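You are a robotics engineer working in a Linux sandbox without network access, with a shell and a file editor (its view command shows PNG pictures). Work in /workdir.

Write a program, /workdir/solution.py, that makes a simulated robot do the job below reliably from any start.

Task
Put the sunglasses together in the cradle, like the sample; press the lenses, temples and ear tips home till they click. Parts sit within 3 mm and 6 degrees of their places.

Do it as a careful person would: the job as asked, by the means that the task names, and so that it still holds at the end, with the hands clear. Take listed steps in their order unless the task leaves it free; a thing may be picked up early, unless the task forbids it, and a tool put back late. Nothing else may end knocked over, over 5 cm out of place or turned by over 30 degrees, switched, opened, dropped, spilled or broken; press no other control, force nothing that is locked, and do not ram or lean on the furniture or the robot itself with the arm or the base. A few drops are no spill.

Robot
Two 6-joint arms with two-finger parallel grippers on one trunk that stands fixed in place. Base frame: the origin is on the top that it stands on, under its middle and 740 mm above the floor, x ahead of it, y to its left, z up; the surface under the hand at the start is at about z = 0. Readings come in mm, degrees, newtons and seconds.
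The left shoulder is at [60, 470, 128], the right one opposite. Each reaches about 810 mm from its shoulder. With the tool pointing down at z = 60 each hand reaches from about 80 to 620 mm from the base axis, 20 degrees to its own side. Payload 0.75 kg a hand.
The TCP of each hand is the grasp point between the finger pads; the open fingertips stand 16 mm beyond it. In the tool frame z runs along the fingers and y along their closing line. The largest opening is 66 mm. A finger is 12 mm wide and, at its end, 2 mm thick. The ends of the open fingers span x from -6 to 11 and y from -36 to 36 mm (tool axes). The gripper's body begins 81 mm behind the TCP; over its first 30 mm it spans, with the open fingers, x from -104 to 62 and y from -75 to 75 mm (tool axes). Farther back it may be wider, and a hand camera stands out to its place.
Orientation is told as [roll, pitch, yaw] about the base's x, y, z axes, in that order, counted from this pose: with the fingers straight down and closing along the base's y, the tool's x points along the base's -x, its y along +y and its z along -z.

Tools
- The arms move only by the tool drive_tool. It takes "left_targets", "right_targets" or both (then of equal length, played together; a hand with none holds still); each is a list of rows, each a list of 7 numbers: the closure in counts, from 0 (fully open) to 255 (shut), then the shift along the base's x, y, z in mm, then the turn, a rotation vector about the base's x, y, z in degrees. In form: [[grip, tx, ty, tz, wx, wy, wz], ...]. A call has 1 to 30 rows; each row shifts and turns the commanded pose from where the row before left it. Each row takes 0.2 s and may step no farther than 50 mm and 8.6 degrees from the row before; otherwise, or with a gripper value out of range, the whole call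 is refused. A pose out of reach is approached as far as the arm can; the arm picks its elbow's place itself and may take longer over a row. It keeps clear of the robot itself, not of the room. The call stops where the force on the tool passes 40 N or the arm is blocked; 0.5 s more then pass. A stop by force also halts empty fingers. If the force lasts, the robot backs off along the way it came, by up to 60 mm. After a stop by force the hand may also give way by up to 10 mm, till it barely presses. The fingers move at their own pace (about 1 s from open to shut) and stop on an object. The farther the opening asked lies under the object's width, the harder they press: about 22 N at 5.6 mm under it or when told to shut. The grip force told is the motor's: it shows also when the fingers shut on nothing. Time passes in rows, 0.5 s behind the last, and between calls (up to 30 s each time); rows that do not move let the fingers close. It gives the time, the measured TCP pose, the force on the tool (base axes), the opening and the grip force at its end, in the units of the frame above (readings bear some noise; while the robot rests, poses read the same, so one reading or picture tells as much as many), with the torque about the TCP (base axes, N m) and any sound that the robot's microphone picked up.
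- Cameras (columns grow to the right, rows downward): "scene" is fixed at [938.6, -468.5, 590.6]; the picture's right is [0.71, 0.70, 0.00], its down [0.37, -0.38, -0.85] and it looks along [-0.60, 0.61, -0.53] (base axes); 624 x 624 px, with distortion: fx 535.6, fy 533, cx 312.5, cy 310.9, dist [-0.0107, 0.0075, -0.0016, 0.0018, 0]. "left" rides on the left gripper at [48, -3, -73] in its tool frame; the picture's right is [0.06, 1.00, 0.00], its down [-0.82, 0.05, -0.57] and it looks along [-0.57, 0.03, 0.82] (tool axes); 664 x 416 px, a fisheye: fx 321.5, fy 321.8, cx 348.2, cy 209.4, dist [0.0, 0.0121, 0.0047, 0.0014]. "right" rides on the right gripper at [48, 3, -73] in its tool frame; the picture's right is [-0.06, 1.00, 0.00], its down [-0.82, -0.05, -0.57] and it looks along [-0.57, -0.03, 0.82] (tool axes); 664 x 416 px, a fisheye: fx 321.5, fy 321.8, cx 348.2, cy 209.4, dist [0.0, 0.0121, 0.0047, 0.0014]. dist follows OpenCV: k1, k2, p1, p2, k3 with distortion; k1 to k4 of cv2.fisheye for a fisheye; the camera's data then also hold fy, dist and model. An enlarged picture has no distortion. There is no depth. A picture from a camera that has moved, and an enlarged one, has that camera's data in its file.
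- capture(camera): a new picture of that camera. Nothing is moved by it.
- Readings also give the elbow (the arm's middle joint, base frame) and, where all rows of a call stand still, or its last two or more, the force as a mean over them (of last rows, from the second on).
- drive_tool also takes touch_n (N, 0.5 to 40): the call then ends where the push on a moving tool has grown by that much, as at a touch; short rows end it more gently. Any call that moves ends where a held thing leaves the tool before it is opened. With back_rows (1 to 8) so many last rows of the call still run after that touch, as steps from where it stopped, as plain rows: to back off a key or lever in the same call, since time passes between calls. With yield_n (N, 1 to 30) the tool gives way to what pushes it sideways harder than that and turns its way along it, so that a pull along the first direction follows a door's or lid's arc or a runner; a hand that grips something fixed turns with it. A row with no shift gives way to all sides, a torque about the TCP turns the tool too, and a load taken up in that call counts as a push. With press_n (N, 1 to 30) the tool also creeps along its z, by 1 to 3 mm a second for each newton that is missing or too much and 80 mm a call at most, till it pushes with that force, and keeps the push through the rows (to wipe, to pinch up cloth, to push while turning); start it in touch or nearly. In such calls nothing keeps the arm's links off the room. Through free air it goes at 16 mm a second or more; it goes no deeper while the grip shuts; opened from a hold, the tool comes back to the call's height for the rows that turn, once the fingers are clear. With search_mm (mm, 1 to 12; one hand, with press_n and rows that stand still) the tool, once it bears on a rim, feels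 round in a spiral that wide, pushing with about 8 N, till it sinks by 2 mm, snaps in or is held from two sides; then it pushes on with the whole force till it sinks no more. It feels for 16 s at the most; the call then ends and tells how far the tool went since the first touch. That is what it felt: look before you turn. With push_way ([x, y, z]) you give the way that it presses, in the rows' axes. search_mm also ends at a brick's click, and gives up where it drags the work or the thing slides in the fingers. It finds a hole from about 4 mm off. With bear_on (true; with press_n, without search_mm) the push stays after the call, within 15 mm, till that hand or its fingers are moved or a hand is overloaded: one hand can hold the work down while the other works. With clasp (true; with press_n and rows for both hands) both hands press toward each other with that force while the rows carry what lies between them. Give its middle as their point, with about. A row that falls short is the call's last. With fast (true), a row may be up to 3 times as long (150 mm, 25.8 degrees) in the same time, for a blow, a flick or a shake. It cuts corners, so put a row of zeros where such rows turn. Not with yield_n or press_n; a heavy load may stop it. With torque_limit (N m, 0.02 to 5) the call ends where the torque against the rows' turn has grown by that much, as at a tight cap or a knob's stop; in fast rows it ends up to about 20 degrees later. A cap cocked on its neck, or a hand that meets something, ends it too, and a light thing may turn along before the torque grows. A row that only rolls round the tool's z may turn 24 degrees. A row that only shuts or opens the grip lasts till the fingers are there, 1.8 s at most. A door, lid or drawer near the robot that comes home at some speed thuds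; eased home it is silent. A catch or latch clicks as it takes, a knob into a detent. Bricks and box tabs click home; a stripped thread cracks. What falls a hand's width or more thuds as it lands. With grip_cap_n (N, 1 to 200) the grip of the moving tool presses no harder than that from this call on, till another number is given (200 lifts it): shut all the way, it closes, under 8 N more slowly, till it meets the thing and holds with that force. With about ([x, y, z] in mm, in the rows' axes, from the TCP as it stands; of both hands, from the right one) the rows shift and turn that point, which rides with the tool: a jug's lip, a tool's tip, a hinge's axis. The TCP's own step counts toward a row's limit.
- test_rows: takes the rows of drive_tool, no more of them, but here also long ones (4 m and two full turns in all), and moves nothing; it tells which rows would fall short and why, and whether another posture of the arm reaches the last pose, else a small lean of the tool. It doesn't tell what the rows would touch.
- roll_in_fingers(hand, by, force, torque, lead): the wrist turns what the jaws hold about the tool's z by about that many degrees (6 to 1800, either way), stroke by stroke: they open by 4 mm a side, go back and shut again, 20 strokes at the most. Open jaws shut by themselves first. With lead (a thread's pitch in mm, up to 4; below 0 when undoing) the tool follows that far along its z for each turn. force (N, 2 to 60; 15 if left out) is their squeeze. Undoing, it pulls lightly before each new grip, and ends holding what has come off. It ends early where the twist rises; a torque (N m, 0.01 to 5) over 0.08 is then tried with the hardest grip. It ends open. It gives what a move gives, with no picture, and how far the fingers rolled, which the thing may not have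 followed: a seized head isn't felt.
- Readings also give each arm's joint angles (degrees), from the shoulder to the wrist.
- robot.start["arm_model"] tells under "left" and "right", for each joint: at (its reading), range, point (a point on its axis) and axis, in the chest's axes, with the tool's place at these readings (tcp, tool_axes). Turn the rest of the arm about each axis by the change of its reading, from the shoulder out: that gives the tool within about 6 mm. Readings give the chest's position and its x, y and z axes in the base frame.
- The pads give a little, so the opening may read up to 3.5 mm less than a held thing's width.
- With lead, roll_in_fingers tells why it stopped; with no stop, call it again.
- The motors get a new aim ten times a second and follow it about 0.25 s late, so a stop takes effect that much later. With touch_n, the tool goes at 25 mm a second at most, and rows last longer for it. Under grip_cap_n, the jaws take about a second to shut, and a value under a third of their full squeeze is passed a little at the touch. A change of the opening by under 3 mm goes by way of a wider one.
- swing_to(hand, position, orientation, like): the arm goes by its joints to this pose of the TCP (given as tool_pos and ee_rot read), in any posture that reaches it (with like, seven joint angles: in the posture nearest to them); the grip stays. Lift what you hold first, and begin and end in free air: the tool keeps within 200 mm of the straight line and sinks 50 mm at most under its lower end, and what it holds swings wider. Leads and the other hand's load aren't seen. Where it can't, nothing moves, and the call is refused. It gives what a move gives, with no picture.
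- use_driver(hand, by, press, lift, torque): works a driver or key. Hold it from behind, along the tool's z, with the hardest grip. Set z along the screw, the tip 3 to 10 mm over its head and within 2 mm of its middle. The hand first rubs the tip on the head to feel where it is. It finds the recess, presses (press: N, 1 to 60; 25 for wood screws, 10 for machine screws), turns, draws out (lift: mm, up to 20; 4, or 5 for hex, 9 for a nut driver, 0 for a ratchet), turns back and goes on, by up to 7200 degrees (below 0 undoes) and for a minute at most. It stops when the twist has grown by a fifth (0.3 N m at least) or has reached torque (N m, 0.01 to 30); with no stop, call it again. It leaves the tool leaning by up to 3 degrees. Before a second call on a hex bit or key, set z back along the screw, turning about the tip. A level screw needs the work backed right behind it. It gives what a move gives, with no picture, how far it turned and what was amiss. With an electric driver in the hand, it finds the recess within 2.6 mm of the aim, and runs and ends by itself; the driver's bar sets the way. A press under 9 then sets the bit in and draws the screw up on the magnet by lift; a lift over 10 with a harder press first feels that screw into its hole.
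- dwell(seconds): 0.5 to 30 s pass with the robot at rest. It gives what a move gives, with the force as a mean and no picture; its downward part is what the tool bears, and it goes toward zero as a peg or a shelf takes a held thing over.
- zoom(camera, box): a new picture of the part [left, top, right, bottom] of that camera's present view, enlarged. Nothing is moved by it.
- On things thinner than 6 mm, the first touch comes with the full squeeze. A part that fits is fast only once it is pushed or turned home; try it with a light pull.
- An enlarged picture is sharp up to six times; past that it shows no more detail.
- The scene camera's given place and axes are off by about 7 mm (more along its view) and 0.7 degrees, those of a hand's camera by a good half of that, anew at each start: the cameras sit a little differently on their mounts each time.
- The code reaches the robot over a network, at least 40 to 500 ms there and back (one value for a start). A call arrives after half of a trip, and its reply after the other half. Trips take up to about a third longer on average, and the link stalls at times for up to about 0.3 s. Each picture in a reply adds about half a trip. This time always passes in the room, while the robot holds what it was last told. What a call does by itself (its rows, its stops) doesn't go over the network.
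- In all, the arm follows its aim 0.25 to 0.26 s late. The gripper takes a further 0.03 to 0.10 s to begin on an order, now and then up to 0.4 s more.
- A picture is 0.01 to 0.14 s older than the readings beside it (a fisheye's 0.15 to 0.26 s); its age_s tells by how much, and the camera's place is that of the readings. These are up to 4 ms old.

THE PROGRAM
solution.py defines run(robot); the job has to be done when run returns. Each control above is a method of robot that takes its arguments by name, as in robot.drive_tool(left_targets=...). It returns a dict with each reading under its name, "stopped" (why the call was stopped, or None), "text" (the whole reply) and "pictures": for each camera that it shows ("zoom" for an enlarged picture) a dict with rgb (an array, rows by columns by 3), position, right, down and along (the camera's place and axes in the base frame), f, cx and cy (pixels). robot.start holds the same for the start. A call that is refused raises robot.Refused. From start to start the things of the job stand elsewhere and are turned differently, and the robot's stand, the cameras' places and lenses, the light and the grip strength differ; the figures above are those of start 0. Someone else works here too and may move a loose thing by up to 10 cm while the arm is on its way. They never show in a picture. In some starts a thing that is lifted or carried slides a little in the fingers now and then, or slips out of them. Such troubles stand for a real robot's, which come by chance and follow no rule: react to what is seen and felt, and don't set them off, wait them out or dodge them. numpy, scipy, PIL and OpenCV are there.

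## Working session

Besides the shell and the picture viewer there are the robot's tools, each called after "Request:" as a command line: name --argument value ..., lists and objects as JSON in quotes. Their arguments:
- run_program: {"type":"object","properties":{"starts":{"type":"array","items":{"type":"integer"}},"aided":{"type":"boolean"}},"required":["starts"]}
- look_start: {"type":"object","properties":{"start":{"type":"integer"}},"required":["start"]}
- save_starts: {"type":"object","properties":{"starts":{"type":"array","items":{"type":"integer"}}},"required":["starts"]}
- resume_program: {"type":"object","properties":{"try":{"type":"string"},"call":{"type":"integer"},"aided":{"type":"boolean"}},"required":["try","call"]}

Start 0 reads:
t: 0.0
left_tool_pos: [305.6, 286.0, 291.3]
left_ee_rot: [0.7, 0.8, -0.1]
left_ft_force: [-1.3, -0.4, 0.7]
left_ft_torque: [-0.03, 0.04, -0.02]
left_gripper_width: 65.9
left_finger_force: 0.1
left_joint angles: [36.8, -8.2, 0.0, 87.2, 0.0, 102.2, 36.7]
left_elbow: [73.0, 460.0, 433.1]
right_tool_pos: [286.3, -2.6, 210.5]
right_ee_rot: [-1.1, 0.6, 0.5]
right_ft_force: [-1.0, -0.8, 0.3]
right_ft_torque: [0.04, -0.03, 0.01]
right_gripper_width: 65.9
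right_finger_force: 0.0
right_joint angles: [64.1, 39.8, 0.0, 32.8, 0.1, 108.7, 63.6]
right_elbow: [164.0, -256.1, 321.1]
chest position: [-0.1, 0.1, 128.0]
chest axes: [[1.0, -0.0002, 0.0], [0.0002, 1.0, 0.0], [0.0, 0.0, 1.0]]
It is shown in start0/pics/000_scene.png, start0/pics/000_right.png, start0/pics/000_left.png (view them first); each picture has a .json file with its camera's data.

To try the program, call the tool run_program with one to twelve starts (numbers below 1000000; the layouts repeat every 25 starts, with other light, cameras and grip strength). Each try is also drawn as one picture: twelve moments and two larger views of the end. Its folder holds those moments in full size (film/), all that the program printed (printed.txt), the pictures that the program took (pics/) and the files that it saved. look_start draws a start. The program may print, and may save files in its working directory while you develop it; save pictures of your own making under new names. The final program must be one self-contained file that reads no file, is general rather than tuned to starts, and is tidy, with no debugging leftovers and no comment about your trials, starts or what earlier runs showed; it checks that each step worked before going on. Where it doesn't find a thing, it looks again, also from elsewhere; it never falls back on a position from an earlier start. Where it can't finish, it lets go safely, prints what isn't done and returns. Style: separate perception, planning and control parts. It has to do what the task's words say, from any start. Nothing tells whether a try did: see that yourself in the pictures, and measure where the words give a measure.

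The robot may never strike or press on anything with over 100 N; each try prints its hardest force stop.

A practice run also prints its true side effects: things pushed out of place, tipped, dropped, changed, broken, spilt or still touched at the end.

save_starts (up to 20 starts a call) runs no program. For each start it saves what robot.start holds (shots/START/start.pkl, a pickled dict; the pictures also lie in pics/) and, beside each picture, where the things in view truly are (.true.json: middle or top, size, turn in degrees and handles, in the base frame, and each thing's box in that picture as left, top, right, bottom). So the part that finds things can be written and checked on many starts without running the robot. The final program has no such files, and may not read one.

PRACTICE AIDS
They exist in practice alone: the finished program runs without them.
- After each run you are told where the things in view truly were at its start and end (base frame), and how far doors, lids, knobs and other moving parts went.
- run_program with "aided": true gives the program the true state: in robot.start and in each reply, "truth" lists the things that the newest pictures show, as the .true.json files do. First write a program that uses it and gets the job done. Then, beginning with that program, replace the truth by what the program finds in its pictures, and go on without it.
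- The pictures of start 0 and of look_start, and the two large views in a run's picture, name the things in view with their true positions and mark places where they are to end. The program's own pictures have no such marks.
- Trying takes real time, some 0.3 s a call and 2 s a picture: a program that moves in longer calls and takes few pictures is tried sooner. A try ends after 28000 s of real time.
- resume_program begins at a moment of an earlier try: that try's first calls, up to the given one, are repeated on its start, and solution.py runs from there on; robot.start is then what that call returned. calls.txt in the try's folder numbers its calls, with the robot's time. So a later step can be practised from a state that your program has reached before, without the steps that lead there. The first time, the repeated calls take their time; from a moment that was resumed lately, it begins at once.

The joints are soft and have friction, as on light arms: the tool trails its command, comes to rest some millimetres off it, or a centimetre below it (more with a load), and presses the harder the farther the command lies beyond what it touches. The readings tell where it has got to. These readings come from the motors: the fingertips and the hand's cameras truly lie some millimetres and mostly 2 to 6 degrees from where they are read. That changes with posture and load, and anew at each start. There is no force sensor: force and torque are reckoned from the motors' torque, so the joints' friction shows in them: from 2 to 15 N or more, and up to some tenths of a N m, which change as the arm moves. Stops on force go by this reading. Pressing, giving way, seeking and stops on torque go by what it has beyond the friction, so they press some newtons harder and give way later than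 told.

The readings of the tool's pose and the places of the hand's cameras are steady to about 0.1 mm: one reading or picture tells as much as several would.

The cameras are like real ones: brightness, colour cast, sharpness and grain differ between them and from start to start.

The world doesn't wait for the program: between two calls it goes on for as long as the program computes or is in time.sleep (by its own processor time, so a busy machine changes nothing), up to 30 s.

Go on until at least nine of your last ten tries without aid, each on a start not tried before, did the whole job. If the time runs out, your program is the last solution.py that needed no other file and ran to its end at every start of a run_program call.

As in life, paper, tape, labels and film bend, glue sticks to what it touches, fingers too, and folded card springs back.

```bash
cd /workdir; ls -laR . | head -50; cat start0/pics/*.json; nproc; free -g; python3 -c "import cv2, scipy, numpy; print(cv2.__version__, scipy.__version__, numpy.__version__)"; python3 --version
```

```text
.:
total 16
drwxr-xr-x  4 agent agent 4096 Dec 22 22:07 .
drwxr-xr-x 22 root  root  4096 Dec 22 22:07 ..
drwxr-xr-x  2 agent agent 4096 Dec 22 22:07 pics
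drwxr-xr-x  3 agent agent 4096 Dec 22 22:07 start0

./pics:
total 8
drwxr-xr-x 2 agent agent 4096 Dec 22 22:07 .
drwxr-xr-x 4 agent agent 4096 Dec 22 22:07 ..

./start0:
total 12
drwxr-xr-x 3 agent agent 4096 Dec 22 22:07 .
drwxr-xr-x 4 agent agent 4096 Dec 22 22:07 ..
drwxr-xr-x 2 agent agent 4096 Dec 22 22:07 pics

./start0/pics:
total 1308
drwxr-xr-x 2 agent agent   4096 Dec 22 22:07 .
drwxr-xr-x 3 agent agent   4096 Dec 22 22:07 ..
-rw-r--r-- 1 agent agent    265 Jan  1  1970 000_left.json
-rw-r--r-- 1 agent agent 385623 Jan  1  1970 000_left.png
-rw-r--r-- 1 agent agent    266 Jan  1  1970 000_right.json
-rw-r--r-- 1 agent agent 318646 Jan  1  1970 000_right.png
-rw-r--r-- 1 agent agent    273 Jan  1  1970 000_scene.json
-rw-r--r-- 1 agent agent 607970 Jan  1  1970 000_scene.png
{"position": [259.0, 282.6, 364.4], "right": [-0.0564, 0.9984, 0.0116], "down": [0.8244, 0.04, 0.5646], "along": [0.5632, 0.0414, -0.8253], "f": 321.5, "cx": 348.2, "cy": 209.4, "fy": 321.8, "dist": [0.0, 0.0121, 0.0047, 0.0014], "model": "fisheye", "age_s": 0.251}{"position": [239.7, 1.4, 284.2], "right": [0.0516, 0.9984, -0.0212], "down": [0.8229, -0.0304, 0.5674], "along": [0.566, -0.0467, -0.8232], "f": 321.5, "cx": 348.2, "cy": 209.4, "fy": 321.8, "dist": [0.0, 0.0121, 0.0047, 0.0014], "model": "fisheye", "age_s": 0.199}{"position": [938.6, -468.5, 590.6], "right": [0.713, 0.7012, 0.0], "down": [0.3701, -0.3764, -0.8493], "along": [-0.5955, 0.6056, -0.5279], "f": 535.6, "cx": 312.5, "cy": 310.9, "fy": 533.0, "dist": [-0.0107, 0.0075, -0.0016, 0.0018, 0], "model": "radial", "age_s": 0.083}2
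               total        used        free      shared  buff/cache   available
Mem:               3           0           3           0           0           3
Swap:              0           0           0
4.12.0 1.16.1 2.3.5
Python 3.13.15
```

View /workdir/start0/pics/000_scene.png

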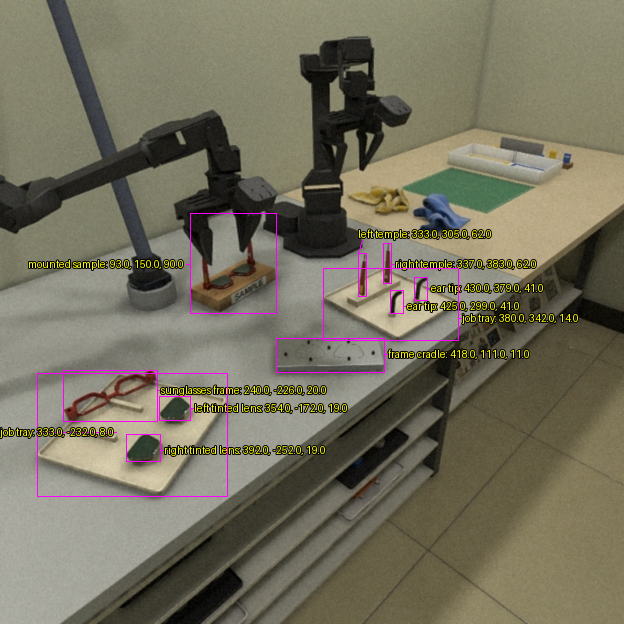

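View /workdir/start0/pics/000_right.png

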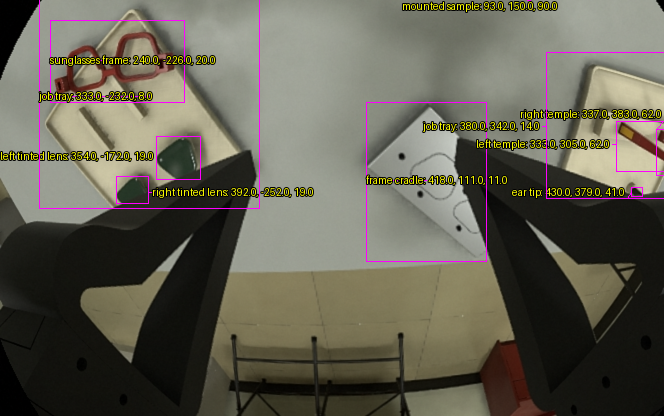

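View /workdir/start0/pics/000_left.png

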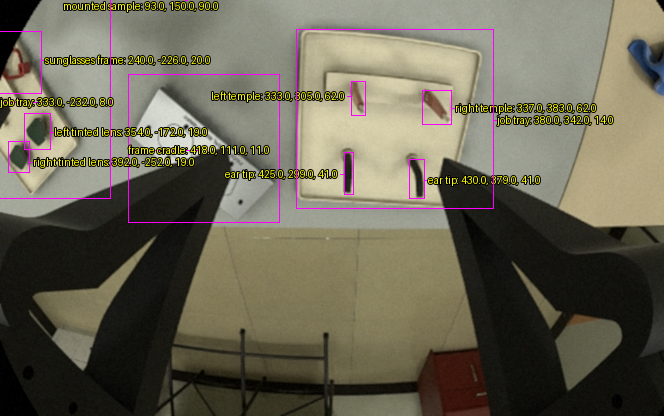

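Request:
save_starts --starts '[0,1,2,3,4,5,6,7,8,9,10,11,12,13,14,15,16,17,18,19]'

```text
shots/0: start.pkl, pics/000_scene.true.json, pics/000_right.true.json, pics/000_left.true.json
shots/1: start.pkl, pics/000_scene.true.json, pics/000_right.true.json, pics/000_left.true.json
shots/2: start.pkl, pics/000_scene.true.json, pics/000_right.true.json, pics/000_left.true.json
shots/3: start.pkl, pics/000_scene.true.json, pics/000_right.true.json, pics/000_left.true.json
shots/4: start.pkl, pics/000_scene.true.json, pics/000_right.true.json, pics/000_left.true.json
shots/5: start.pkl, pics/000_scene.true.json, pics/000_right.true.json, pics/000_left.true.json
shots/6: start.pkl, pics/000_scene.true.json, pics/000_right.true.json, pics/000_left.true.json
shots/7: start.pkl, pics/000_scene.true.json, pics/000_right.true.json, pics/000_left.true.json
shots/8: start.pkl, pics/000_scene.true.json, pics/000_right.true.json, pics/000_left.true.json
shots/9: start.pkl, pics/000_scene.true.json, pics/000_right.true.json, pics/000_left.true.json
shots/10: start.pkl, pics/000_scene.true.json, pics/000_right.true.json, pics/000_left.true.json
shots/11: start.pkl, pics/000_scene.true.json, pics/000_right.true.json, pics/000_left.true.json
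shots/12: start.pkl, pics/000_scene.true.json, pics/000_right.true.json, pics/000_left.true.json
shots/13: start.pkl, pics/000_scene.true.json, pics/000_right.true.json, pics/000_left.true.json
shots/14: start.pkl, pics/000_scene.true.json, pics/000_right.true.json, pics/000_left.true.json
shots/15: start.pkl, pics/000_scene.true.json, pics/000_right.true.json, pics/000_left.true.json
shots/16: start.pkl, pics/000_scene.true.json, pics/000_right.true.json, pics/000_left.true.json
shots/17: start.pkl, pics/000_scene.true.json, pics/000_right.true.json, pics/000_left.true.json
shots/18: start.pkl, pics/000_scene.true.json, pics/000_right.true.json, pics/000_left.true.json
shots/19: start.pkl, pics/000_scene.true.json, pics/000_right.true.json, pics/000_left.true.json
```

```bash
cd /workdir; ls -R shots | head -40; cat shots/0/pics/*scene.true.json
```

```text
shots:
0
1
10
11
12
13
14
15
16
17
18
19
2
3
4
5
6
7
8
9

shots/0:
pics
start.pkl

shots/0/pics:
000_left.json
000_left.png
000_left.true.json
000_right.json
000_right.png
000_right.true.json
000_scene.json
000_scene.png
000_scene.true.json

shots/1:
pics
start.pkl
{"time_s": 0.0, "things": [{"name": "frame cradle", "centre": [418.0, 111.0, 11.0], "size": [190.0, 84.0, 21.0], "yaw": -135.0, "tilt": 0, "foot_top_z": [0.0, 21.0], "box": [276, 338, 384, 372]}, {"name": "sunglasses frame", "centre": [240.0, -226.0, 20.0], "size": [150.0, 46.0, 13.0], "yaw": -94.0, "tilt": 4, "foot_top_z": [11.0, 28.0], "box": [63, 370, 157, 421]}, {"name": "left tinted lens", "centre": [354.0, -172.0, 19.0], "size": [49.0, 38.0, 5.0], "yaw": 116.0, "tilt": 0, "foot_top_z": [16.0, 21.0], "box": [159, 396, 190, 420]}, {"name": "right tinted lens", "centre": [392.0, -252.0, 19.0], "size": [49.0, 38.0, 5.0], "yaw": 116.0, "tilt": 0, "foot_top_z":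 [16.0, 21.0], "box": [126, 434, 160, 461]}, {"name": "left temple", "centre": [333.0, 305.0, 62.0], "size": [9.0, 14.0, 102.0], "yaw": 87.0, "tilt": 0, "foot_top_z": [11.0, 113.0], "box": [358, 253, 366, 296]}, {"name": "right temple", "centre": [337.0, 383.0, 62.0], "size": [9.0, 14.0, 102.0], "yaw": 87.0, "tilt": 0, "foot_top_z": [11.0, 113.0], "box": [383, 243, 391, 283]}, {"name": "ear tip", "centre": [425.0, 299.0, 41.0], "size": [10.0, 25.0, 58.0], "yaw": 87.0, "tilt": 0, "foot_top_z": [12.0, 70.0], "box": [390, 290, 403, 313]}, {"name": "ear tip", "centre": [430.0, 379.0, 41.0], "size": [10.0, 25.0, 58.0], "yaw": 87.0, "tilt": 0, "foot_top_z": [12.0, 70.0], "box": [414, 277, 427, 300]}, {"name": "job tray", "centre": [380.0, 342.0, 14.0], "size": [200.0, 210.0, 28.0], "yaw": 87.0, "tilt": 0, "foot_top_z": [0.0, 28.0], "box": [323, 268, 458, 340]}, {"name": "mounted sample", "centre": [93.0, 150.0, 90.0], "size": [180.0, 90.0, 179.0], "yaw": 97.0, "tilt": 0, "foot_top_z": [0.0, 179.0], "box": [190, 213, 276, 313]}, {"name": "job tray", "centre": [333.0, -232.0, 8.0], "size": [200.0, 210.0, 16.0], "yaw": 116.0, "tilt": 0, "foot_top_z": [0.0, 16.0], "box": [37, 373, 227, 496]}]}
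```

Request:
save_starts --starts '[20,21,22,23,24]'

```text
shots/20: start.pkl, pics/000_scene.true.json, pics/000_right.true.json, pics/000_left.true.json
shots/21: start.pkl, pics/000_scene.true.json, pics/000_right.true.json, pics/000_left.true.json
shots/22: start.pkl, pics/000_scene.true.json, pics/000_right.true.json, pics/000_left.true.json
shots/23: start.pkl, pics/000_scene.true.json, pics/000_right.true.json, pics/000_left.true.json
shots/24: start.pkl, pics/000_scene.true.json, pics/000_right.true.json, pics/000_left.true.json
```

```bash
cd /workdir; cat > /tmp/a.py <<'E'
import json,pickle,numpy as np
for s in range(25):
    d=json.load(open(f'shots/{s}/pics/000_scene.true.json'))
    st=pickle.load(open(f'shots/{s}/start.pkl','rb'))
    print('---',s, st['left_tool_pos'],st['right_tool_pos'], st['pictures']['scene']['position'], st['pictures']['scene']['along'],st['pictures']['scene']['f'],st['pictures']['left']['f'],st['pictures']['right']['f'],st['pictures']['left']['rgb'].shape)
    for t in d['things']:
        print('  ',t['name'],t['centre'],t['size'],t['yaw'],t['tilt'],t['foot_top_z'], [k for k in t if k not in ('name','centre','size','yaw','tilt','foot_top_z','box')])
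E
python3 /tmp/a.py | head -160
python3 - <<'E'
import pickle
st=pickle.load(open('/workdir/shots/0/start.pkl','rb'))
for k,v in st.items():
    if k!='pictures': print(k,':',v)
print({k:{a:(b if a!='rgb' else b.shape) for a,b in v.items()} for k,v in st['pictures'].items()})
E
```

```text
--- 0 [305.6, 286.0, 291.3] [286.3, -2.6, 210.5] [ 938.6 -468.5  590.6] [-0.5955  0.6056 -0.5279] 535.6 321.5 321.5 (416, 664, 3)
   frame cradle [418.0, 111.0, 11.0] [190.0, 84.0, 21.0] -135.0 0 [0.0, 21.0] []
   sunglasses frame [240.0, -226.0, 20.0] [150.0, 46.0, 13.0] -94.0 4 [11.0, 28.0] []
   left tinted lens [354.0, -172.0, 19.0] [49.0, 38.0, 5.0] 116.0 0 [16.0, 21.0] []
   right tinted lens [392.0, -252.0, 19.0] [49.0, 38.0, 5.0] 116.0 0 [16.0, 21.0] []
   left temple [333.0, 305.0, 62.0] [9.0, 14.0, 102.0] 87.0 0 [11.0, 113.0] []
   right temple [337.0, 383.0, 62.0] [9.0, 14.0, 102.0] 87.0 0 [11.0, 113.0] []
   ear tip [425.0, 299.0, 41.0] [10.0, 25.0, 58.0] 87.0 0 [12.0, 70.0] []
   ear tip [430.0, 379.0, 41.0] [10.0, 25.0, 58.0] 87.0 0 [12.0, 70.0] []
   job tray [380.0, 342.0, 14.0] [200.0, 210.0, 28.0] 87.0 0 [0.0, 28.0] []
   mounted sample [93.0, 150.0, 90.0] [180.0, 90.0, 179.0] 97.0 0 [0.0, 179.0] []
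   job tray [333.0, -232.0, 8.0] [200.0, 210.0, 16.0] 116.0 0 [0.0, 16.0] []
--- 1 [312.8, 381.1, 307.9] [394.4, -469.7, 202.1] [ 641.4 -936.8  966.8] [-0.3693  0.6687 -0.6453] 826.2 321.5 321.5 (416, 664, 3)
   frame cradle [177.0, 9.0, 11.0] [190.0, 84.0, 21.0] -57.0 0 [0.0, 21.0] []
   sunglasses frame [-46.0, -279.0, 17.0] [150.0, 46.0, 13.0] -14.0 5 [4.0, 30.0] []
   left tinted lens [82.0, -241.0, 19.0] [49.0, 38.0, 5.0] 88.0 0 [16.0, 21.0] []
   right tinted lens [79.0, -330.0, 19.0] [49.0, 38.0, 5.0] 88.0 0 [16.0, 21.0] []
   left temple [5.0, 255.0, 62.0] [9.0, 14.0, 102.0] 65.0 0 [11.0, 113.0] []
   right temple [39.0, 326.0, 62.0] [9.0, 14.0, 102.0] 65.0 0 [11.0, 113.0] []
   ear tip [88.0, 215.0, 41.0] [10.0, 25.0, 58.0] 65.0 0 [12.0, 70.0] []
   ear tip [123.0, 288.0, 41.0] [10.0, 25.0, 58.0] 65.0 0 [12.0, 70.0] []
   job tray [63.0, 271.0, 14.0] [200.0, 210.0, 28.0] 65.0 0 [0.0, 28.0] []
   job tray [36.0, -284.0, 8.0] [200.0, 210.0, 16.0] 88.0 0 [0.0, 16.0] []
--- 2 [325.7, 137.2, 212.3] [332.8, -113.1, 212.1] [328.1 508.3 759.9] [-0.2017 -0.6083 -0.7676] 577.3 321.5 321.5 (416, 664, 3)
   frame cradle [188.0, -43.0, 11.0] [190.0, 84.0, 21.0] 81.0 0 [0.0, 21.0] []
   sunglasses frame [-38.0, -263.0, 20.0] [150.0, 46.0, 13.0] -157.0 2 [12.0, 28.0] []
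   left tinted lens [91.0, -226.0, 19.0] [49.0, 38.0, 5.0] 86.0 0 [16.0, 21.0] []
   right tinted lens [84.0, -314.0, 19.0] [49.0, 38.0, 5.0] 86.0 0 [16.0, 21.0] []
   left temple [106.0, 184.0, 62.0] [9.0, 14.0, 102.0] 91.0 0 [11.0, 113.0] []
   right temple [105.0, 262.0, 62.0] [9.0, 14.0, 102.0] 91.0 0 [11.0, 113.0] []
   ear tip [198.0, 185.0, 41.0] [10.0, 25.0, 58.0] 91.0 0 [12.0, 70.0] []
   ear tip [197.0, 265.0, 41.0] [10.0, 25.0, 58.0] 91.0 0 [12.0, 70.0] []
   job tray [150.0, 224.0, 14.0] [200.0, 210.0, 28.0] 91.0 0 [0.0, 28.0] []
   job tray [43.0, -266.0, 8.0] [200.0, 210.0, 16.0] 86.0 0 [0.0, 16.0] []
--- 3 [323.8, 265.3, 274.5] [286.6, -9.0, 210.4] [ 548.7  841.5 1014.9] [-0.1875 -0.6396 -0.7455] 826.2 321.5 321.5 (416, 664, 3)
   frame cradle [212.0, 35.0, 11.0] [190.0, 84.0, 21.0] -88.0 0 [0.0, 21.0] []
   sunglasses frame [397.0, -5.0, 7.0] [150.0, 46.0, 13.0] 111.0 0 [0.0, 13.0] []
   left tinted lens [319.0, -178.0, 19.0] [49.0, 38.0, 5.0] 104.0 0 [16.0, 21.0] []
   right tinted lens [340.0, -264.0, 19.0] [49.0, 38.0, 5.0] 104.0 0 [16.0, 21.0] []
   left temple [239.0, 302.0, 62.0] [9.0, 14.0, 102.0] 73.0 0 [11.0, 113.0] []
   right temple [262.0, 377.0, 62.0] [9.0, 14.0, 102.0] 73.0 0 [11.0, 113.0] []
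   ear tip [327.0, 274.0, 41.0] [10.0, 25.0, 58.0] 73.0 0 [12.0, 70.0] []
   ear tip [350.0, 351.0, 41.0] [10.0, 25.0, 58.0] 73.0 0 [12.0, 70.0] []
   job tray [294.0, 326.0, 14.0] [200.0, 210.0, 28.0] 73.0 0 [0.0, 28.0] []
   job tray [286.0, -231.0, 8.0] [200.0, 210.0, 16.0] 104.0 0 [0.0, 16.0] []
   mounted sample [56.0, 162.0, 90.0] [180.0, 90.0, 179.0] 102.0 0 [0.0, 179.0] []
--- 4 [284.4, 211.2, 288.4] [334.1, -108.1, 211.5] [ 636.3 -724.2  599.9] [-0.2682  0.7866 -0.5563] 568.2 321.5 321.5 (416, 664, 3)
   frame cradle [301.0, 16.0, 11.0] [190.0, 84.0, 21.0] 24.0 0 [0.0, 21.0] []
   sunglasses frame [160.0, -281.0, 14.0] [150.0, 46.0, 13.0] -26.0 7 [-1.0, 30.0] []
   left tinted lens [343.0, -234.0, 19.0] [49.0, 38.0, 5.0] 93.0 0 [16.0, 21.0] []
   right tinted lens [348.0, -322.0, 19.0] [49.0, 38.0, 5.0] 93.0 0 [16.0, 21.0] []
   left temple [385.0, 246.0, 62.0] [9.0, 14.0, 102.0] 86.0 0 [11.0, 113.0] []
   right temple [390.0, 325.0, 62.0] [9.0, 14.0, 102.0] 86.0 0 [11.0, 113.0] []
   ear tip [477.0, 240.0, 41.0] [10.0, 25.0, 58.0] 86.0 0 [12.0, 70.0] []
   ear tip [482.0, 319.0, 41.0] [10.0, 25.0, 58.0] 86.0 0 [12.0, 70.0] []
   job tray [301.0, -281.0, 8.0] [200.0, 210.0, 16.0] 93.0 0 [0.0, 16.0] []
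   mounted sample [111.0, -45.0, 90.0] [180.0, 90.0, 179.0] 85.0 0 [0.0, 179.0] []
   job tray [432.0, 283.0, 14.0] [200.0, 210.0, 28.0] 86.0 0 [0.0, 28.0] []
--- 5 [315.8, 159.6, 262.8] [320.1, -149.3, 273.3] [ 830.9 -514.   842.8] [-0.4499  0.4827 -0.7514] 550.2 321.5 321.5 (416, 664, 3)
   frame cradle [427.0, -57.0, 11.0] [190.0, 84.0, 21.0] -170.0 0 [0.0, 21.0] []
   sunglasses frame [224.0, -402.0, 18.0] [150.0, 46.0, 13.0] 69.0 11 [-1.0, 36.0] []
   left tinted lens [352.0, -257.0, 19.0] [49.0, 38.0, 5.0] 102.0 0 [16.0, 21.0] []
   right tinted lens [370.0, -344.0, 19.0] [49.0, 38.0, 5.0] 102.0 0 [16.0, 21.0] []
   left temple [325.0, 181.0, 62.0] [9.0, 14.0, 102.0] 80.0 0 [11.0, 113.0] []
   right temple [338.0, 258.0, 62.0] [9.0, 14.0, 102.0] 80.0 0 [11.0, 113.0] []
   ear tip [415.0, 164.0, 41.0] [10.0, 25.0, 58.0] 80.0 0 [12.0, 70.0] []
   ear tip [429.0, 243.0, 41.0] [10.0, 25.0, 58.0] 80.0 0 [12.0, 70.0] []
   job tray [376.0, 212.0, 14.0] [200.0, 210.0, 28.0] 80.0 0 [0.0, 28.0] []
   job tray [317.0, -309.0, 8.0] [200.0, 210.0, 16.0] 102.0 0 [0.0, 16.0] []
   mounted sample [63.0, -175.0, 90.0] [180.0, 90.0, 179.0] 117.0 0 [0.0, 179.0] []
--- 6 [321.7, 145.7, 212.1] [370.0, -193.1, 212.5] [-472.1 -431.3  585. ] [ 0.6328  0.5663 -0.5281] 557.7 321.5 321.5 (416, 664, 3)
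   frame cradle [191.0, 71.0, 11.0] [190.0, 84.0, 21.0] 76.0 0 [0.0, 21.0] []
   sunglasses frame [212.0, 249.0, 17.0] [150.0, 46.0, 13.0] -168.0 5 [4.0, 29.0] []
   left tinted lens [90.0, 265.0, 19.0] [49.0, 38.0, 5.0] -90.0 0 [16.0, 21.0] []
   right tinted lens [90.0, 354.0, 19.0] [49.0, 38.0, 5.0] -90.0 0 [16.0, 21.0] []
   left temple [141.0, -206.0, 62.0] [9.0, 14.0, 102.0] -75.0 0 [11.0, 113.0] []
   right temple [162.0, -281.0, 62.0] [9.0, 14.0, 102.0] -75.0 0 [11.0, 113.0] []
   ear tip [52.0, -229.0, 41.0] [10.0, 25.0, 58.0] -75.0 0 [12.0, 70.0] []
   ear tip [73.0, -306.0, 41.0] [10.0, 25.0, 58.0] -75.0 0 [12.0, 70.0] []
   mounted sample [395.0, -73.0, 90.0] [180.0, 90.0, 179.0] -105.0 0 [0.0, 179.0] []
   job tray [135.0, 309.0, 8.0] [200.0, 210.0, 16.0] -90.0 0 [0.0, 16.0] []
   job tray [108.0, -255.0, 14.0] [200.0, 210.0, 28.0] -75.0 0 [0.0, 28.0] []
--- 7 [357.4, 216.9, 212.9] [331.3, -118.8, 212.1] [1050.2 -782.4  948.6] [-0.4383  0.6156 -0.6549] 826.2 321.5 321.5 (416, 664, 3)
   frame cradle [436.0, 48.0, 11.0] [190.0, 84.0, 21.0] -60.0 0 [0.0, 21.0] []
   sunglasses frame [264.0, -3.0, 7.0] [150.0, 46.0, 13.0] 85.0 0 [0.0, 13.0] []
   left tinted lens [423.0, -291.0, 19.0] [49.0, 38.0, 5.0] 78.0 0 [16.0, 21.0] []
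   right tinted lens [404.0, -378.0, 19.0] [49.0, 38.0, 5.0] 78.0 0 [16.0, 21.0] []
   left temple [380.0, 256.0, 62.0] [9.0, 14.0, 102.0] 99.0 0 [11.0, 113.0] []
   right temple [367.0, 334.0, 62.0] [9.0, 14.0, 102.0] 99.0 0 [11.0, 113.0] []
   ear tip [471.0, 270.0, 41.0] [10.0, 25.0, 58.0] 99.0 0 [12.0, 70.0] []
   ear tip [458.0, 349.0, 41.0] [10.0, 25.0, 58.0] 99.0 0 [12.0, 70.0] []
   job tray [418.0, 302.0, 14.0] [200.0, 210.0, 28.0] 99.0 0 [0.0, 28.0] []
   mounted sample [131.0, -144.0, 90.0] [180.0, 90.0, 179.0] 101.0 0 [0.0, 179.0] []
   job tray [370.0, -325.0, 8.0] [200.0, 210.0, 16.0] 78.0 0 [0.0, 16.0] []
--- 8 [366.1, 200.5, 212.4] [268.5, -101.1, 212.7] [1065.4   10.6  679.4] [-0.7627 -0.1457 -0.6302] 502.1 321.5 321.5 (416, 664, 3)
   frame cradle [466.0, -26.0, 11.0] [190.0, 84.0, 21.0] -73.0 0 [0.0, 21.0] []
   sunglasses frame [401.0, -335.0, 14.0] [150.0, 46.0, 13.0] 91.0 20 [0.0, 28.0] []
   left tinted lens [326.0, -309.0, 19.0] [49.0, 38.0, 5.0] 91.0 0 [16.0, 21.0] []
   right tinted lens [328.0, -398.0, 19.0] [49.0, 38.0, 5.0] 91.0 0 [16.0, 21.0] []
   left temple [336.0, 184.0, 62.0] [9.0, 14.0, 102.0] 118.0 0 [11.0, 113.0] []
   right temple [299.0, 254.0, 62.0] [9.0, 14.0, 102.0] 118.0 0 [11.0, 113.0] []
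   ear tip [418.0, 226.0, 41.0] [10.0, 25.0, 58.0] 118.0 0 [12.0, 70.0] []
   ear tip [381.0, 297.0, 41.0] [10.0, 25.0, 58.0] 118.0 0 [12.0, 70.0] []
   job tray [357.0, 240.0, 14.0] [200.0, 210.0, 28.0] 118.0 0 [0.0, 28.0] []
   mounted sample [61.0, -186.0, 90.0] [180.0, 90.0, 179.0] 52.0 0 [0.0, 179.0] []
   job tray [283.0, -355.0, 8.0] [200.0, 210.0, 16.0] 91.0 0 [0.0, 16.0] []
--- 9 [339.5, 94.1, 211.6] [339.9, -243.0, 213.6] [-817.4  545.6 1435.9] [ 0.5099 -0.3564 -0.7829] 826.2 321.5 321.5 (416, 664, 3)
   frame cradle [238.0, 32.0, 11.0] [190.0, 84.0, 21.0] 97.0 0 [0.0, 21.0] []
   sunglasses frame [6.0, 205.0, 13.0] [150.0, 46.0, 13.0] 90.0 17 [0.0, 26.0] []
   left tinted lens [86.0, 263.0, 19.0] [49.0, 38.0, 5.0] -91.0 0 [16.0, 21.0] []
   right tinted lens [88.0, 351.0, 19.0] [49.0, 38.0, 5.0] -91.0 0 [16.0, 21.0] []
   left temple [132.0, -248.0, 62.0] [9.0, 14.0, 102.0] -103.0 0 [11.0, 113.0] []
   right temple [114.0, -325.0, 62.0] [9.0, 14.0, 102.0] -103.0 0 [11.0, 113.0] []
   ear tip [43.0, -226.0, 41.0] [10.0, 25.0, 58.0] -103.0 0 [12.0, 70.0] []
   ear tip [24.0, -304.0, 41.0] [10.0, 25.0, 58.0] -103.0 0 [12.0, 70.0] []
   mounted sample [401.0, -38.0, 90.0] [180.0, 90.0, 179.0] -72.0 0 [0.0, 179.0] []
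   job tray [80.0, -276.0, 14.0] [200.0, 210.0, 28.0] -103.0 0 [0.0, 28.0] []
   job tray [132.0, 306.0, 8.0] [200.0, 210.0, 16.0] -91.0 0 [0.0, 16.0] []
--- 10 [375.1, 334.7, 213.2] [351.2, -27.1, 207.7] [645.1 -97.  993. ] [-0.2805  0.1692 -0.9448] 570.4 321.5 321.5 (416, 664, 3)
   frame cradle [377.0, 142.0, 11.0] [190.0, 84.0, 21.0] -177.0 0 [0.0, 21.0] []
   sunglasses frame [230.0, -299.0, 18.0] [150.0, 46.0, 13.0] -39.0 12 [2.0, 35.0] []
   left tinted lens [354.0, -194.0, 19.0] [49.0, 38.0, 5.0] 98.0 0 [16.0, 21.0] []
   right tinted lens [367.0, -282.0, 19.0] [49.0, 38.0, 5.0] 98.0 0 [16.0, 21.0] []
   left temple [262.0, 294.0, 62.0] [9.0, 14.0, 102.0] 91.0 0 [11.0, 113.0] []
   right temple [261.0, 373.0, 62.0] [9.0, 14.0, 102.0] 91.0 0 [11.0, 113.0] []
   ear tip [354.0, 294.0, 41.0] [10.0, 25.0, 58.0] 91.0 0 [12.0, 70.0] []
   ear tip [353.0, 374.0, 41.0] [10.0, 25.0, 58.0] 91.0 0 [12.0, 70.0] []
   job tray [307.0, 334.0, 14.0] [200.0, 210.0, 28.0] 91.0 0 [0.0, 28.0] []
   job tray [316.0, -244.0, 8.0] [200.0, 210.0, 16.0] 98.0 0 [0.0, 16.0] []
   mounted sample [112.0, 154.0, 90.0] [180.0, 90.0, 179.0] 93.0 0 [0.0, 179.0] []
--- 11 [315.9, 160.9, 277.7] [370.7, -191.2, 212.6] [513.  658.5 692. ] [-0.1099 -0.7605 -0.64  ] 694.4 321.5 321.5 (416, 664, 3)
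   frame cradle [454.0, -22.0, 11.0] [190.0, 84.0, 21.0] 146.0 0 [0.0, 21.0] []
   sunglasses frame [363.0, -313.0, 19.0] [150.0, 46.0, 13.0] -73.0 2 [10.0, 28.0] []
   left tinted lens [432.0, -337.0, 19.0] [49.0, 38.0, 5.0] 104.0 0 [16.0, 21.0] []
   right tinted lens [452.0, -423.0, 19.0] [49.0, 38.0, 5.0] 104.0 0 [16.0, 21.0] []
   left temple [352.0, 194.0, 62.0] [9.0, 14.0, 102.0] 73.0 0 [11.0, 113.0] []
   right temple [375.0, 269.0, 62.0] [9.0, 14.0, 102.0] 73.0 0 [11.0, 113.0] []
   ear tip [440.0, 167.0, 41.0] [10.0, 25.0, 58.0] 73.0 0 [12.0, 70.0] []
   ear tip [463.0, 244.0, 41.0] [10.0, 25.0, 58.0] 73.0 0 [12.0, 70.0] []
   job tray [399.0, -391.0, 8.0] [200.0, 210.0, 16.0] 104.0 0 [0.0, 16.0] []
   job tray [406.0, 219.0, 14.0] [200.0, 210.0, 28.0] 73.0 0 [0.0, 28.0] []
   mounted sample [158.0, 61.0, 90.0] [180.0, 90.0, 179.0] 124.0 0 [0.0, 179.0] []
--- 12 [316.5, 157.7, 284.1] [341.3, -85.5, 211.4] [ 1257.6 -1060.9   951.6] [-0.5707  0.6361 -0.5192] 826.2 321.5 321.5 (416, 664, 3)
   frame cradle [339.0, 7.0, 11.0] [190.0, 84.0, 21.0] -168.0 0 [0.0, 21.0] []
   sunglasses frame [135.0, -324.0, 12.0] [150.0, 46.0, 13.0] -35.0 7 [-2.0, 27.0] []
   left tinted lens [325.0, -269.0, 19.0] [49.0, 38.0, 5.0] 113.0 0 [16.0, 21.0] []
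   right tinted lens [360.0, -351.0, 19.0] [49.0, 38.0, 5.0] 113.0 0 [16.0, 21.0] []
   left temple [245.0, 214.0, 62.0] [9.0, 14.0, 102.0] 77.0 0 [11.0, 113.0] []
   right temple [262.0, 290.0, 62.0] [9.0, 14.0, 102.0] 77.0 0 [11.0, 113.0] []
   ear tip [334.0, 192.0, 41.0] [10.0, 25.0, 58.0] 77.0 0 [12.0, 70.0] []
   ear tip [352.0, 270.0, 41.0] [10.0, 25.0, 58.0] 77.0 0 [12.0, 70.0] []
   job tray [297.0, 242.0, 14.0] [200.0, 210.0, 28.0] 77.0 0 [0.0, 28.0] []
   job tray [301.0, -328.0, 8.0] [200.0, 210.0, 16.0] 113.0 0 [0.0, 16.0] []
   mounted sample [-4.0, -173.0, 90.0] [180.0, 90.0, 179.0] 91.0 0 [0.0, 179.0] []
--- 13 [370.2, 192.9, 212.9] [333.4, -111.0, 211.4] [ 819.6  751.1 1045.2] [-0.2832 -0.6042 -0.7448] 826.2 321.5 321.5 (416, 664, 3)
   frame cradle [438.0, -104.0, 11.0] [190.0, 84.0, 21.0] 19.0 0 [0.0, 21.0] []
   sunglasses frame [242.0, -322.0, 7.0] [150.0, 46.0, 13.0] 63.0 0 [0.0, 13.0] []
   left tinted lens [435.0, -282.0, 19.0] [49.0, 38.0, 5.0] 83.0 0 [16.0, 21.0] []
   right tinted lens [424.0, -369.0, 19.0] [49.0, 38.0, 5.0] 83.0 0 [16.0, 21.0] []
   left temple [373.0, 244.0, 62.0] [9.0, 14.0, 102.0] 92.0 0 [11.0, 113.0] []
stopped : None
text : t: 0.0
left_tool_pos: [305.6, 286.0, 291.3]
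left_ee_rot: [0.7, 0.8, -0.1]
left_ft_force: [-1.3, -0.4, 0.7]
left_ft_torque: [-0.03, 0.04, -0.02]
left_gripper_width: 65.9
left_finger_force: 0.1
left_joint angles: [36.8, -8.2, 0.0, 87.2, 0.0, 102.2, 36.7]
left_elbow: [73.0, 460.0, 433.1]
right_tool_pos: [286.3, -2.6, 210.5]
right_ee_rot: [-1.1, 0.6, 0.5]
right_ft_force: [-1.0, -0.8, 0.3]
right_ft_torque: [0.04, -0.03, 0.01]
right_gripper_width: 65.9
right_finger_force: 0.0
right_joint angles: [64.1, 39.8, 0.0, 32.8, 0.1, 108.7, 63.6]
right_elbow: [164.0, -256.1, 321.1]
chest position: [-0.1, 0.1, 128.0]
chest axes: [[1.0, -0.0002, 0.0], [0.0002, 1.0, 0.0], [0.0, 0.0, 1.0]]
t : 0.0
left_tool_pos : [305.6, 286.0, 291.3]
left_ee_rot : [0.7, 0.8, -0.1]
left_ft_force : [-1.3, -0.4, 0.7]
left_ft_torque : [-0.03, 0.04, -0.02]
left_gripper_width : 65.9
left_finger_force : 0.1
left_joint angles : [36.8, -8.2, 0.0, 87.2, 0.0, 102.2, 36.7]
left_elbow : [73.0, 460.0, 433.1]
right_tool_pos : [286.3, -2.6, 210.5]
right_ee_rot : [-1.1, 0.6, 0.5]
right_ft_force : [-1.0, -0.8, 0.3]
right_ft_torque : [0.04, -0.03, 0.01]
right_gripper_width : 65.9
right_finger_force : 0.0
right_joint angles : [64.1, 39.8, 0.0, 32.8, 0.1, 108.7, 63.6]
right_elbow : [164.0, -256.1, 321.1]
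chest position : [-0.1, 0.1, 128.0]
chest axes : [[1.0, -0.0002, 0.0], [0.0002, 1.0, 0.0], [0.0, 0.0, 1.0]]
arm_model : {'left': {'at': [36.82, -8.22, 0.0, 87.15, -0.01, 102.16, 36.67], 'range': [[-175.0, 175.0], [-104.0, 70.0], [0.0, 0.0], [2.0, 178.0], [-175.0, 175.0], [-105.0, 126.0], [-175.0, 175.0]], 'point': [[60.0, 470.0, -48.0], [60.0, 470.0, 0.0], [60.0, 470.0, 0.0], [72.9, 460.4, 305.5], [230.0, 342.8, 343.9], [308.5, 283.9, 363.0], [307.0, 285.1, 258.3]], 'axis': [[0.0, 0.0, -1.0], [0.5993, 0.8005, 0.0], [0.0, 0.0, 0.0], [0.5993, 0.8005, 0.0], [-0.7857, 0.5881, -0.1919], [0.5993, 0.8006, 0.0002], [0.0152, -0.0115, 0.9998]], 'slides': [False, False, False, False, False, False, False], 'tcp': [305.6, 286.2, 163.3], 'tool_axes': [[-0.9999, 0.0017, 0.0144], [0.0019, 0.9999, 0.0115], [-0.0144, 0.0115, -0.9998]]}, 'right': {'at': [64.13, 39.76, 0.0, 32.82, 0.11, 108.74, 63.57], 'range': [[-175.0, 175.0], [-104.0, 70.0], [0.0, 0.0], [2.0, 178.0], [-175.0, 175.0], [-105.0, 126.0], [-175.0, 175.0]], 'point': [[60.0, -470.0, -48.0], [60.0, -470.0, 0.0], [60.0, -470.0, 0.0], [163.7, -256.2, 192.6], [247.0, -84.5, 252.4], [288.6, 1.4, 282.3], [287.4, -0.7, 177.6]], 'axis': [[0.0, 0.0, 1.0], [-0.8998, 0.4364, 0.0], [0.0, 0.0, 0.0], [-0.8998, 0.4364, 0.0], [0.4164, 0.8585, 0.2993], [-0.9, 0.4359, 0.0018], [-0.0118, -0.0201, -0.9997]], 'slides': [False, False, False, False, False, False, False], 'tcp': [286.3, -2.6, 82.6], 'tool_axes': [[-0.9999, -0.0094, 0.0112], [-0.0096, 0.9998, -0.02], [-0.011, -0.0201, -0.9997]]}}
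{'scene': {'position': array([ 938.6, -468.5,  590.6]), 'right': array([0.713 , 0.7012, 0.    ]), 'down': array([ 0.3701, -0.3764, -0.8493]), 'along': array([-0.5955,  0.6056, -0.5279]), 'f': 535.6, 'cx': 312.5, 'cy': 310.9, 'fy': 533.0, 'dist': array([-0.0107,  0.0075, -0.0016,  0.0018,  0.    ]), 'model': 'radial', 'age_s': 0.083, 'rgb': (624, 624, 3)}, 'right': {'position': array([239.7,   1.4, 284.2]), 'right': array([ 0.0516,  0.9984, -0.0212]), 'down': array([ 0.8229, -0.0304,  0.5674]), 'along': array([ 0.566 , -0.0467, -0.8232]), 'f': 321.5, 'cx': 348.2, 'cy': 209.4, 'fy': 321.8, 'dist': array([0.    , 0.0121, 0.0047, 0.0014]), 'model': 'fisheye', 'age_s': 0.199, 'rgb': (416, 664, 3)}, 'left': {'position': array([259. , 282.6, 364.4]), 'right': array([-0.0564,  0.9984,  0.0116]), 'down': array([0.8244, 0.04  , 0.5646]), 'along': array([ 0.5632,  0.0414, -0.8253]), 'f': 321.5, 'cx': 348.2, 'cy': 209.4, 'fy': 321.8, 'dist': array([0.    , 0.0121, 0.0047, 0.0014]), 'model': 'fisheye', 'age_s': 0.251, 'rgb': (416, 664, 3)}}Traceback (most recent call last):
  File "/tmp/a.py", line 7, in <module>
    print('  ',t['name'],t['centre'],t['size'],t['yaw'],t['tilt'],t['foot_top_z'], [k for k in t if k not in ('name','centre','size','yaw','tilt','foot_top_z','box')])
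                                     ~^^^^^^^^
KeyError: 'size'
```

```bash
cd /workdir; cat > /tmp/a.py <<'E'
import json,pickle,numpy as np
for s in range(25):
    T={}
    for c in ('scene','left','right'):
        for t in json.load(open(f'shots/{s}/pics/000_{c}.true.json'))['things']:
            if 'size' not in t: print('   odd',s,t); continue
            T[t['name']+(str(int(t['size'][2])) if 'tray' in t['name'] else '')]=t
    o=f'{s:2d} '
    for k,n in (('frame cradle','C'),('sunglasses frame','F'),('job tray16','LT'),('job tray28','TT'),('mounted sample','S')):
        if k in T:
            t=T[k]; o+=f"{n}({t['centre'][0]:.0f},{t['centre'][1]:.0f}|{t['yaw']:.0f}"+(f" t{t['tilt']} z{t['foot_top_z']}" if n=='F' else '')+') '
    print(o,[k for k in T if k not in ('frame cradle','sunglasses frame','job tray16','job tray28','mounted sample','ear tip','left temple','right temple','left tinted lens','right tinted lens')])
E
python3 /tmp/a.py
python3 - <<'E'
import pickle,numpy as np,cv2
ims=[pickle.load(open(f'/workdir/shots/{s}/start.pkl','rb'))['pictures']['scene']['rgb'] for s in range(25)]
print([i.shape for i in ims])
for k in range(3):
    sub=ims[k*9:(k+1)*9]
    while len(sub)<9: sub.append(np.zeros_like(ims[0]))
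    M=np.vstack([np.hstack(sub[r*3:r*3+3]) for r in range(3)])
    cv2.imwrite(f'/tmp/m{k}.jpg',M[:,:,::-1])
E
```

```text
 0 C(418,111|-135) F(240,-226|-94 t4 z[11.0, 28.0]) LT(333,-232|116) TT(380,342|87) S(93,150|97)  []
 1 C(177,9|-57) F(-46,-279|-14 t5 z[4.0, 30.0]) LT(36,-284|88) TT(63,271|65)  []
 2 C(188,-43|81) F(-38,-263|-157 t2 z[12.0, 28.0]) LT(43,-266|86) TT(150,224|91)  []
 3 C(212,35|-88) F(397,-5|111 t0 z[0.0, 13.0]) LT(286,-231|104) TT(294,326|73) S(56,162|102)  []
 4 C(301,16|24) F(160,-281|-26 t7 z[-1.0, 30.0]) LT(301,-281|93) TT(432,283|86) S(111,-45|85)  []
 5 C(427,-57|-170) F(224,-402|69 t11 z[-1.0, 36.0]) LT(317,-309|102) TT(376,212|80) S(63,-175|117)  []
 6 C(191,71|76) F(212,249|-168 t5 z[4.0, 29.0]) LT(135,309|-90) TT(108,-255|-75) S(395,-73|-105)  []
 7 C(436,48|-60) F(264,-3|85 t0 z[0.0, 13.0]) LT(370,-325|78) TT(418,302|99) S(131,-144|101)  []
 8 C(466,-26|-73) F(401,-335|91 t20 z[0.0, 28.0]) LT(283,-355|91) TT(357,240|118) S(61,-186|52)  []
 9 C(238,32|97) F(6,205|90 t17 z[0.0, 26.0]) LT(132,306|-91) TT(80,-276|-103) S(401,-38|-72)  []
10 C(377,142|-177) F(230,-299|-39 t12 z[2.0, 35.0]) LT(316,-244|98) TT(307,334|91) S(112,154|93)  []
11 C(454,-22|146) F(363,-313|-73 t2 z[10.0, 28.0]) LT(399,-391|104) TT(406,219|73) S(158,61|124)  []
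12 C(339,7|-168) F(135,-324|-35 t7 z[-2.0, 27.0]) LT(301,-328|113) TT(297,242|77) S(-4,-173|91)  []
13 C(438,-104|19) F(242,-322|63 t0 z[0.0, 13.0]) LT(385,-320|83) TT(416,285|92) S(149,100|84)  []
14 C(301,-90|29) F(326,-455|95 t20 z[-2.0, 35.0]) LT(331,-355|95) TT(355,208|111) S(79,-184|110)  []
15 C(289,-26|-13) F(304,-230|-124 t15 z[6.0, 32.0]) LT(321,-283|55) TT(375,280|53) S(112,37|88)  []
16 C(424,19|-2) F(293,-440|-137 t2 z[10.0, 28.0]) LT(362,-358|86) TT(322,244|99) S(115,-198|127)  []
17 C(168,-24|77) F(187,255|-7 t4 z[4.0, 29.0]) LT(114,260|-85) TT(74,-300|-91) S(394,-99|-71)  []
18 C(175,41|-35) F(174,-124|160 t16 z[-1.0, 27.0]) LT(73,-213|66) TT(139,274|97)  []
19 C(277,-45|-163) F(443,-30|112 t0 z[0.0, 13.0]) LT(266,-260|96) TT(395,265|83) S(117,160|116)  []
20 C(167,-23|146) F(236,-331|112 t14 z[-1.0, 26.0]) LT(81,-275|108) TT(102,260|87)  []
21 C(456,-56|17) F(241,-301|-136 t2 z[11.0, 29.0]) LT(331,-264|82) TT(399,233|75) S(179,112|111)  []
22 C(174,-44|154) F(-95,-149|126 t5 z[0.0, 25.0]) LT(61,-282|97) TT(120,243|109)  []
   odd 23 {'name': 'face cloth', 'centre': [258.0, -758.0, 19.0], 'corners': [[172.0, -733.0, 4.0], [304.0, -859.0, 3.0], [345.0, -828.0, 21.0], [221.0, -630.0, 3.0]], 'top_z': 48.0, 'own_corners': [[304.0, -859.0, 3.0], [311.0, -722.0, 6.0], [221.0, -630.0, 3.0], [182.0, -810.0, 4.0]], 'lies_open': 0.32, 'box': [403, 161, 471, 215]}
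   odd 23 {'name': 'lens towel', 'centre': [439.0, -753.0, 14.0], 'corners': [[357.0, -758.0, 14.0], [469.0, -865.0, 4.0], [567.0, -717.0, 7.0], [375.0, -671.0, 22.0]], 'top_z': 49.0, 'own_corners': [[399.0, -726.0, 4.0], [375.0, -671.0, 22.0], [562.0, -745.0, 1.0], [469.0, -865.0, 4.0]], 'lies_open': 0.37, 'box': [348, 146, 400, 185]}
   odd 23 {'name': 'face cloth', 'centre': [258.0, -758.0, 19.0], 'corners': [[172.0, -733.0, 4.0], [304.0, -859.0, 3.0], [345.0, -828.0, 21.0], [221.0, -630.0, 3.0]], 'top_z': 48.0, 'own_corners': [[304.0, -859.0, 3.0], [311.0, -722.0, 6.0], [221.0, -630.0, 3.0], [182.0, -810.0, 4.0]], 'lies_open': 0.32}
   odd 23 {'name': 'lens towel', 'centre': [439.0, -753.0, 14.0], 'corners': [[357.0, -758.0, 14.0], [469.0, -865.0, 4.0], [567.0, -717.0, 7.0], [375.0, -671.0, 22.0]], 'top_z': 49.0, 'own_corners': [[399.0, -726.0, 4.0], [375.0, -671.0, 22.0], [562.0, -745.0, 1.0], [469.0, -865.0, 4.0]], 'lies_open': 0.37}
   odd 23 {'name': 'face cloth', 'centre': [258.0, -758.0, 19.0], 'corners': [[172.0, -733.0, 4.0], [304.0, -859.0, 3.0], [345.0, -828.0, 21.0], [221.0, -630.0, 3.0]], 'top_z': 48.0, 'own_corners': [[304.0, -859.0, 3.0], [311.0, -722.0, 6.0], [221.0, -630.0, 3.0], [182.0, -810.0, 4.0]], 'lies_open': 0.32, 'box': [44, -73, 219, 116]}
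   odd 23 {'name': 'lens towel', 'centre': [439.0, -753.0, 14.0], 'corners': [[357.0, -758.0, 14.0], [469.0, -865.0, 4.0], [567.0, -717.0, 7.0], [375.0, -671.0, 22.0]], 'top_z': 49.0, 'own_corners': [[399.0, -726.0, 4.0], [375.0, -671.0, 22.0], [562.0, -745.0, 1.0], [469.0, -865.0, 4.0]], 'lies_open': 0.37, 'box': [109, 82, 210, 195]}
23 C(159,-26|-55) F(-37,142|-8 t0 z[0.0, 13.0]) LT(86,280|-88) TT(61,-297|-96)  []
24 C(162,-37|163) F(-29,-209|-99 t18 z[-1.0, 28.0]) LT(90,-275|87) TT(153,266|95)  []
[(624, 624, 3), (624, 624, 3), (624, 624, 3), (624, 624, 3), (624, 624, 3), (624, 624, 3), (624, 624, 3), (624, 624, 3), (624, 624, 3), (624, 624, 3), (624, 624, 3), (624, 624, 3), (624, 624, 3), (624, 624, 3), (624, 624, 3), (624, 624, 3), (624, 624, 3), (624, 624, 3), (624, 624, 3), (624, 624, 3), (624, 624, 3), (624, 624, 3), (624, 624, 3), (624, 624, 3), (624, 624, 3)]
```

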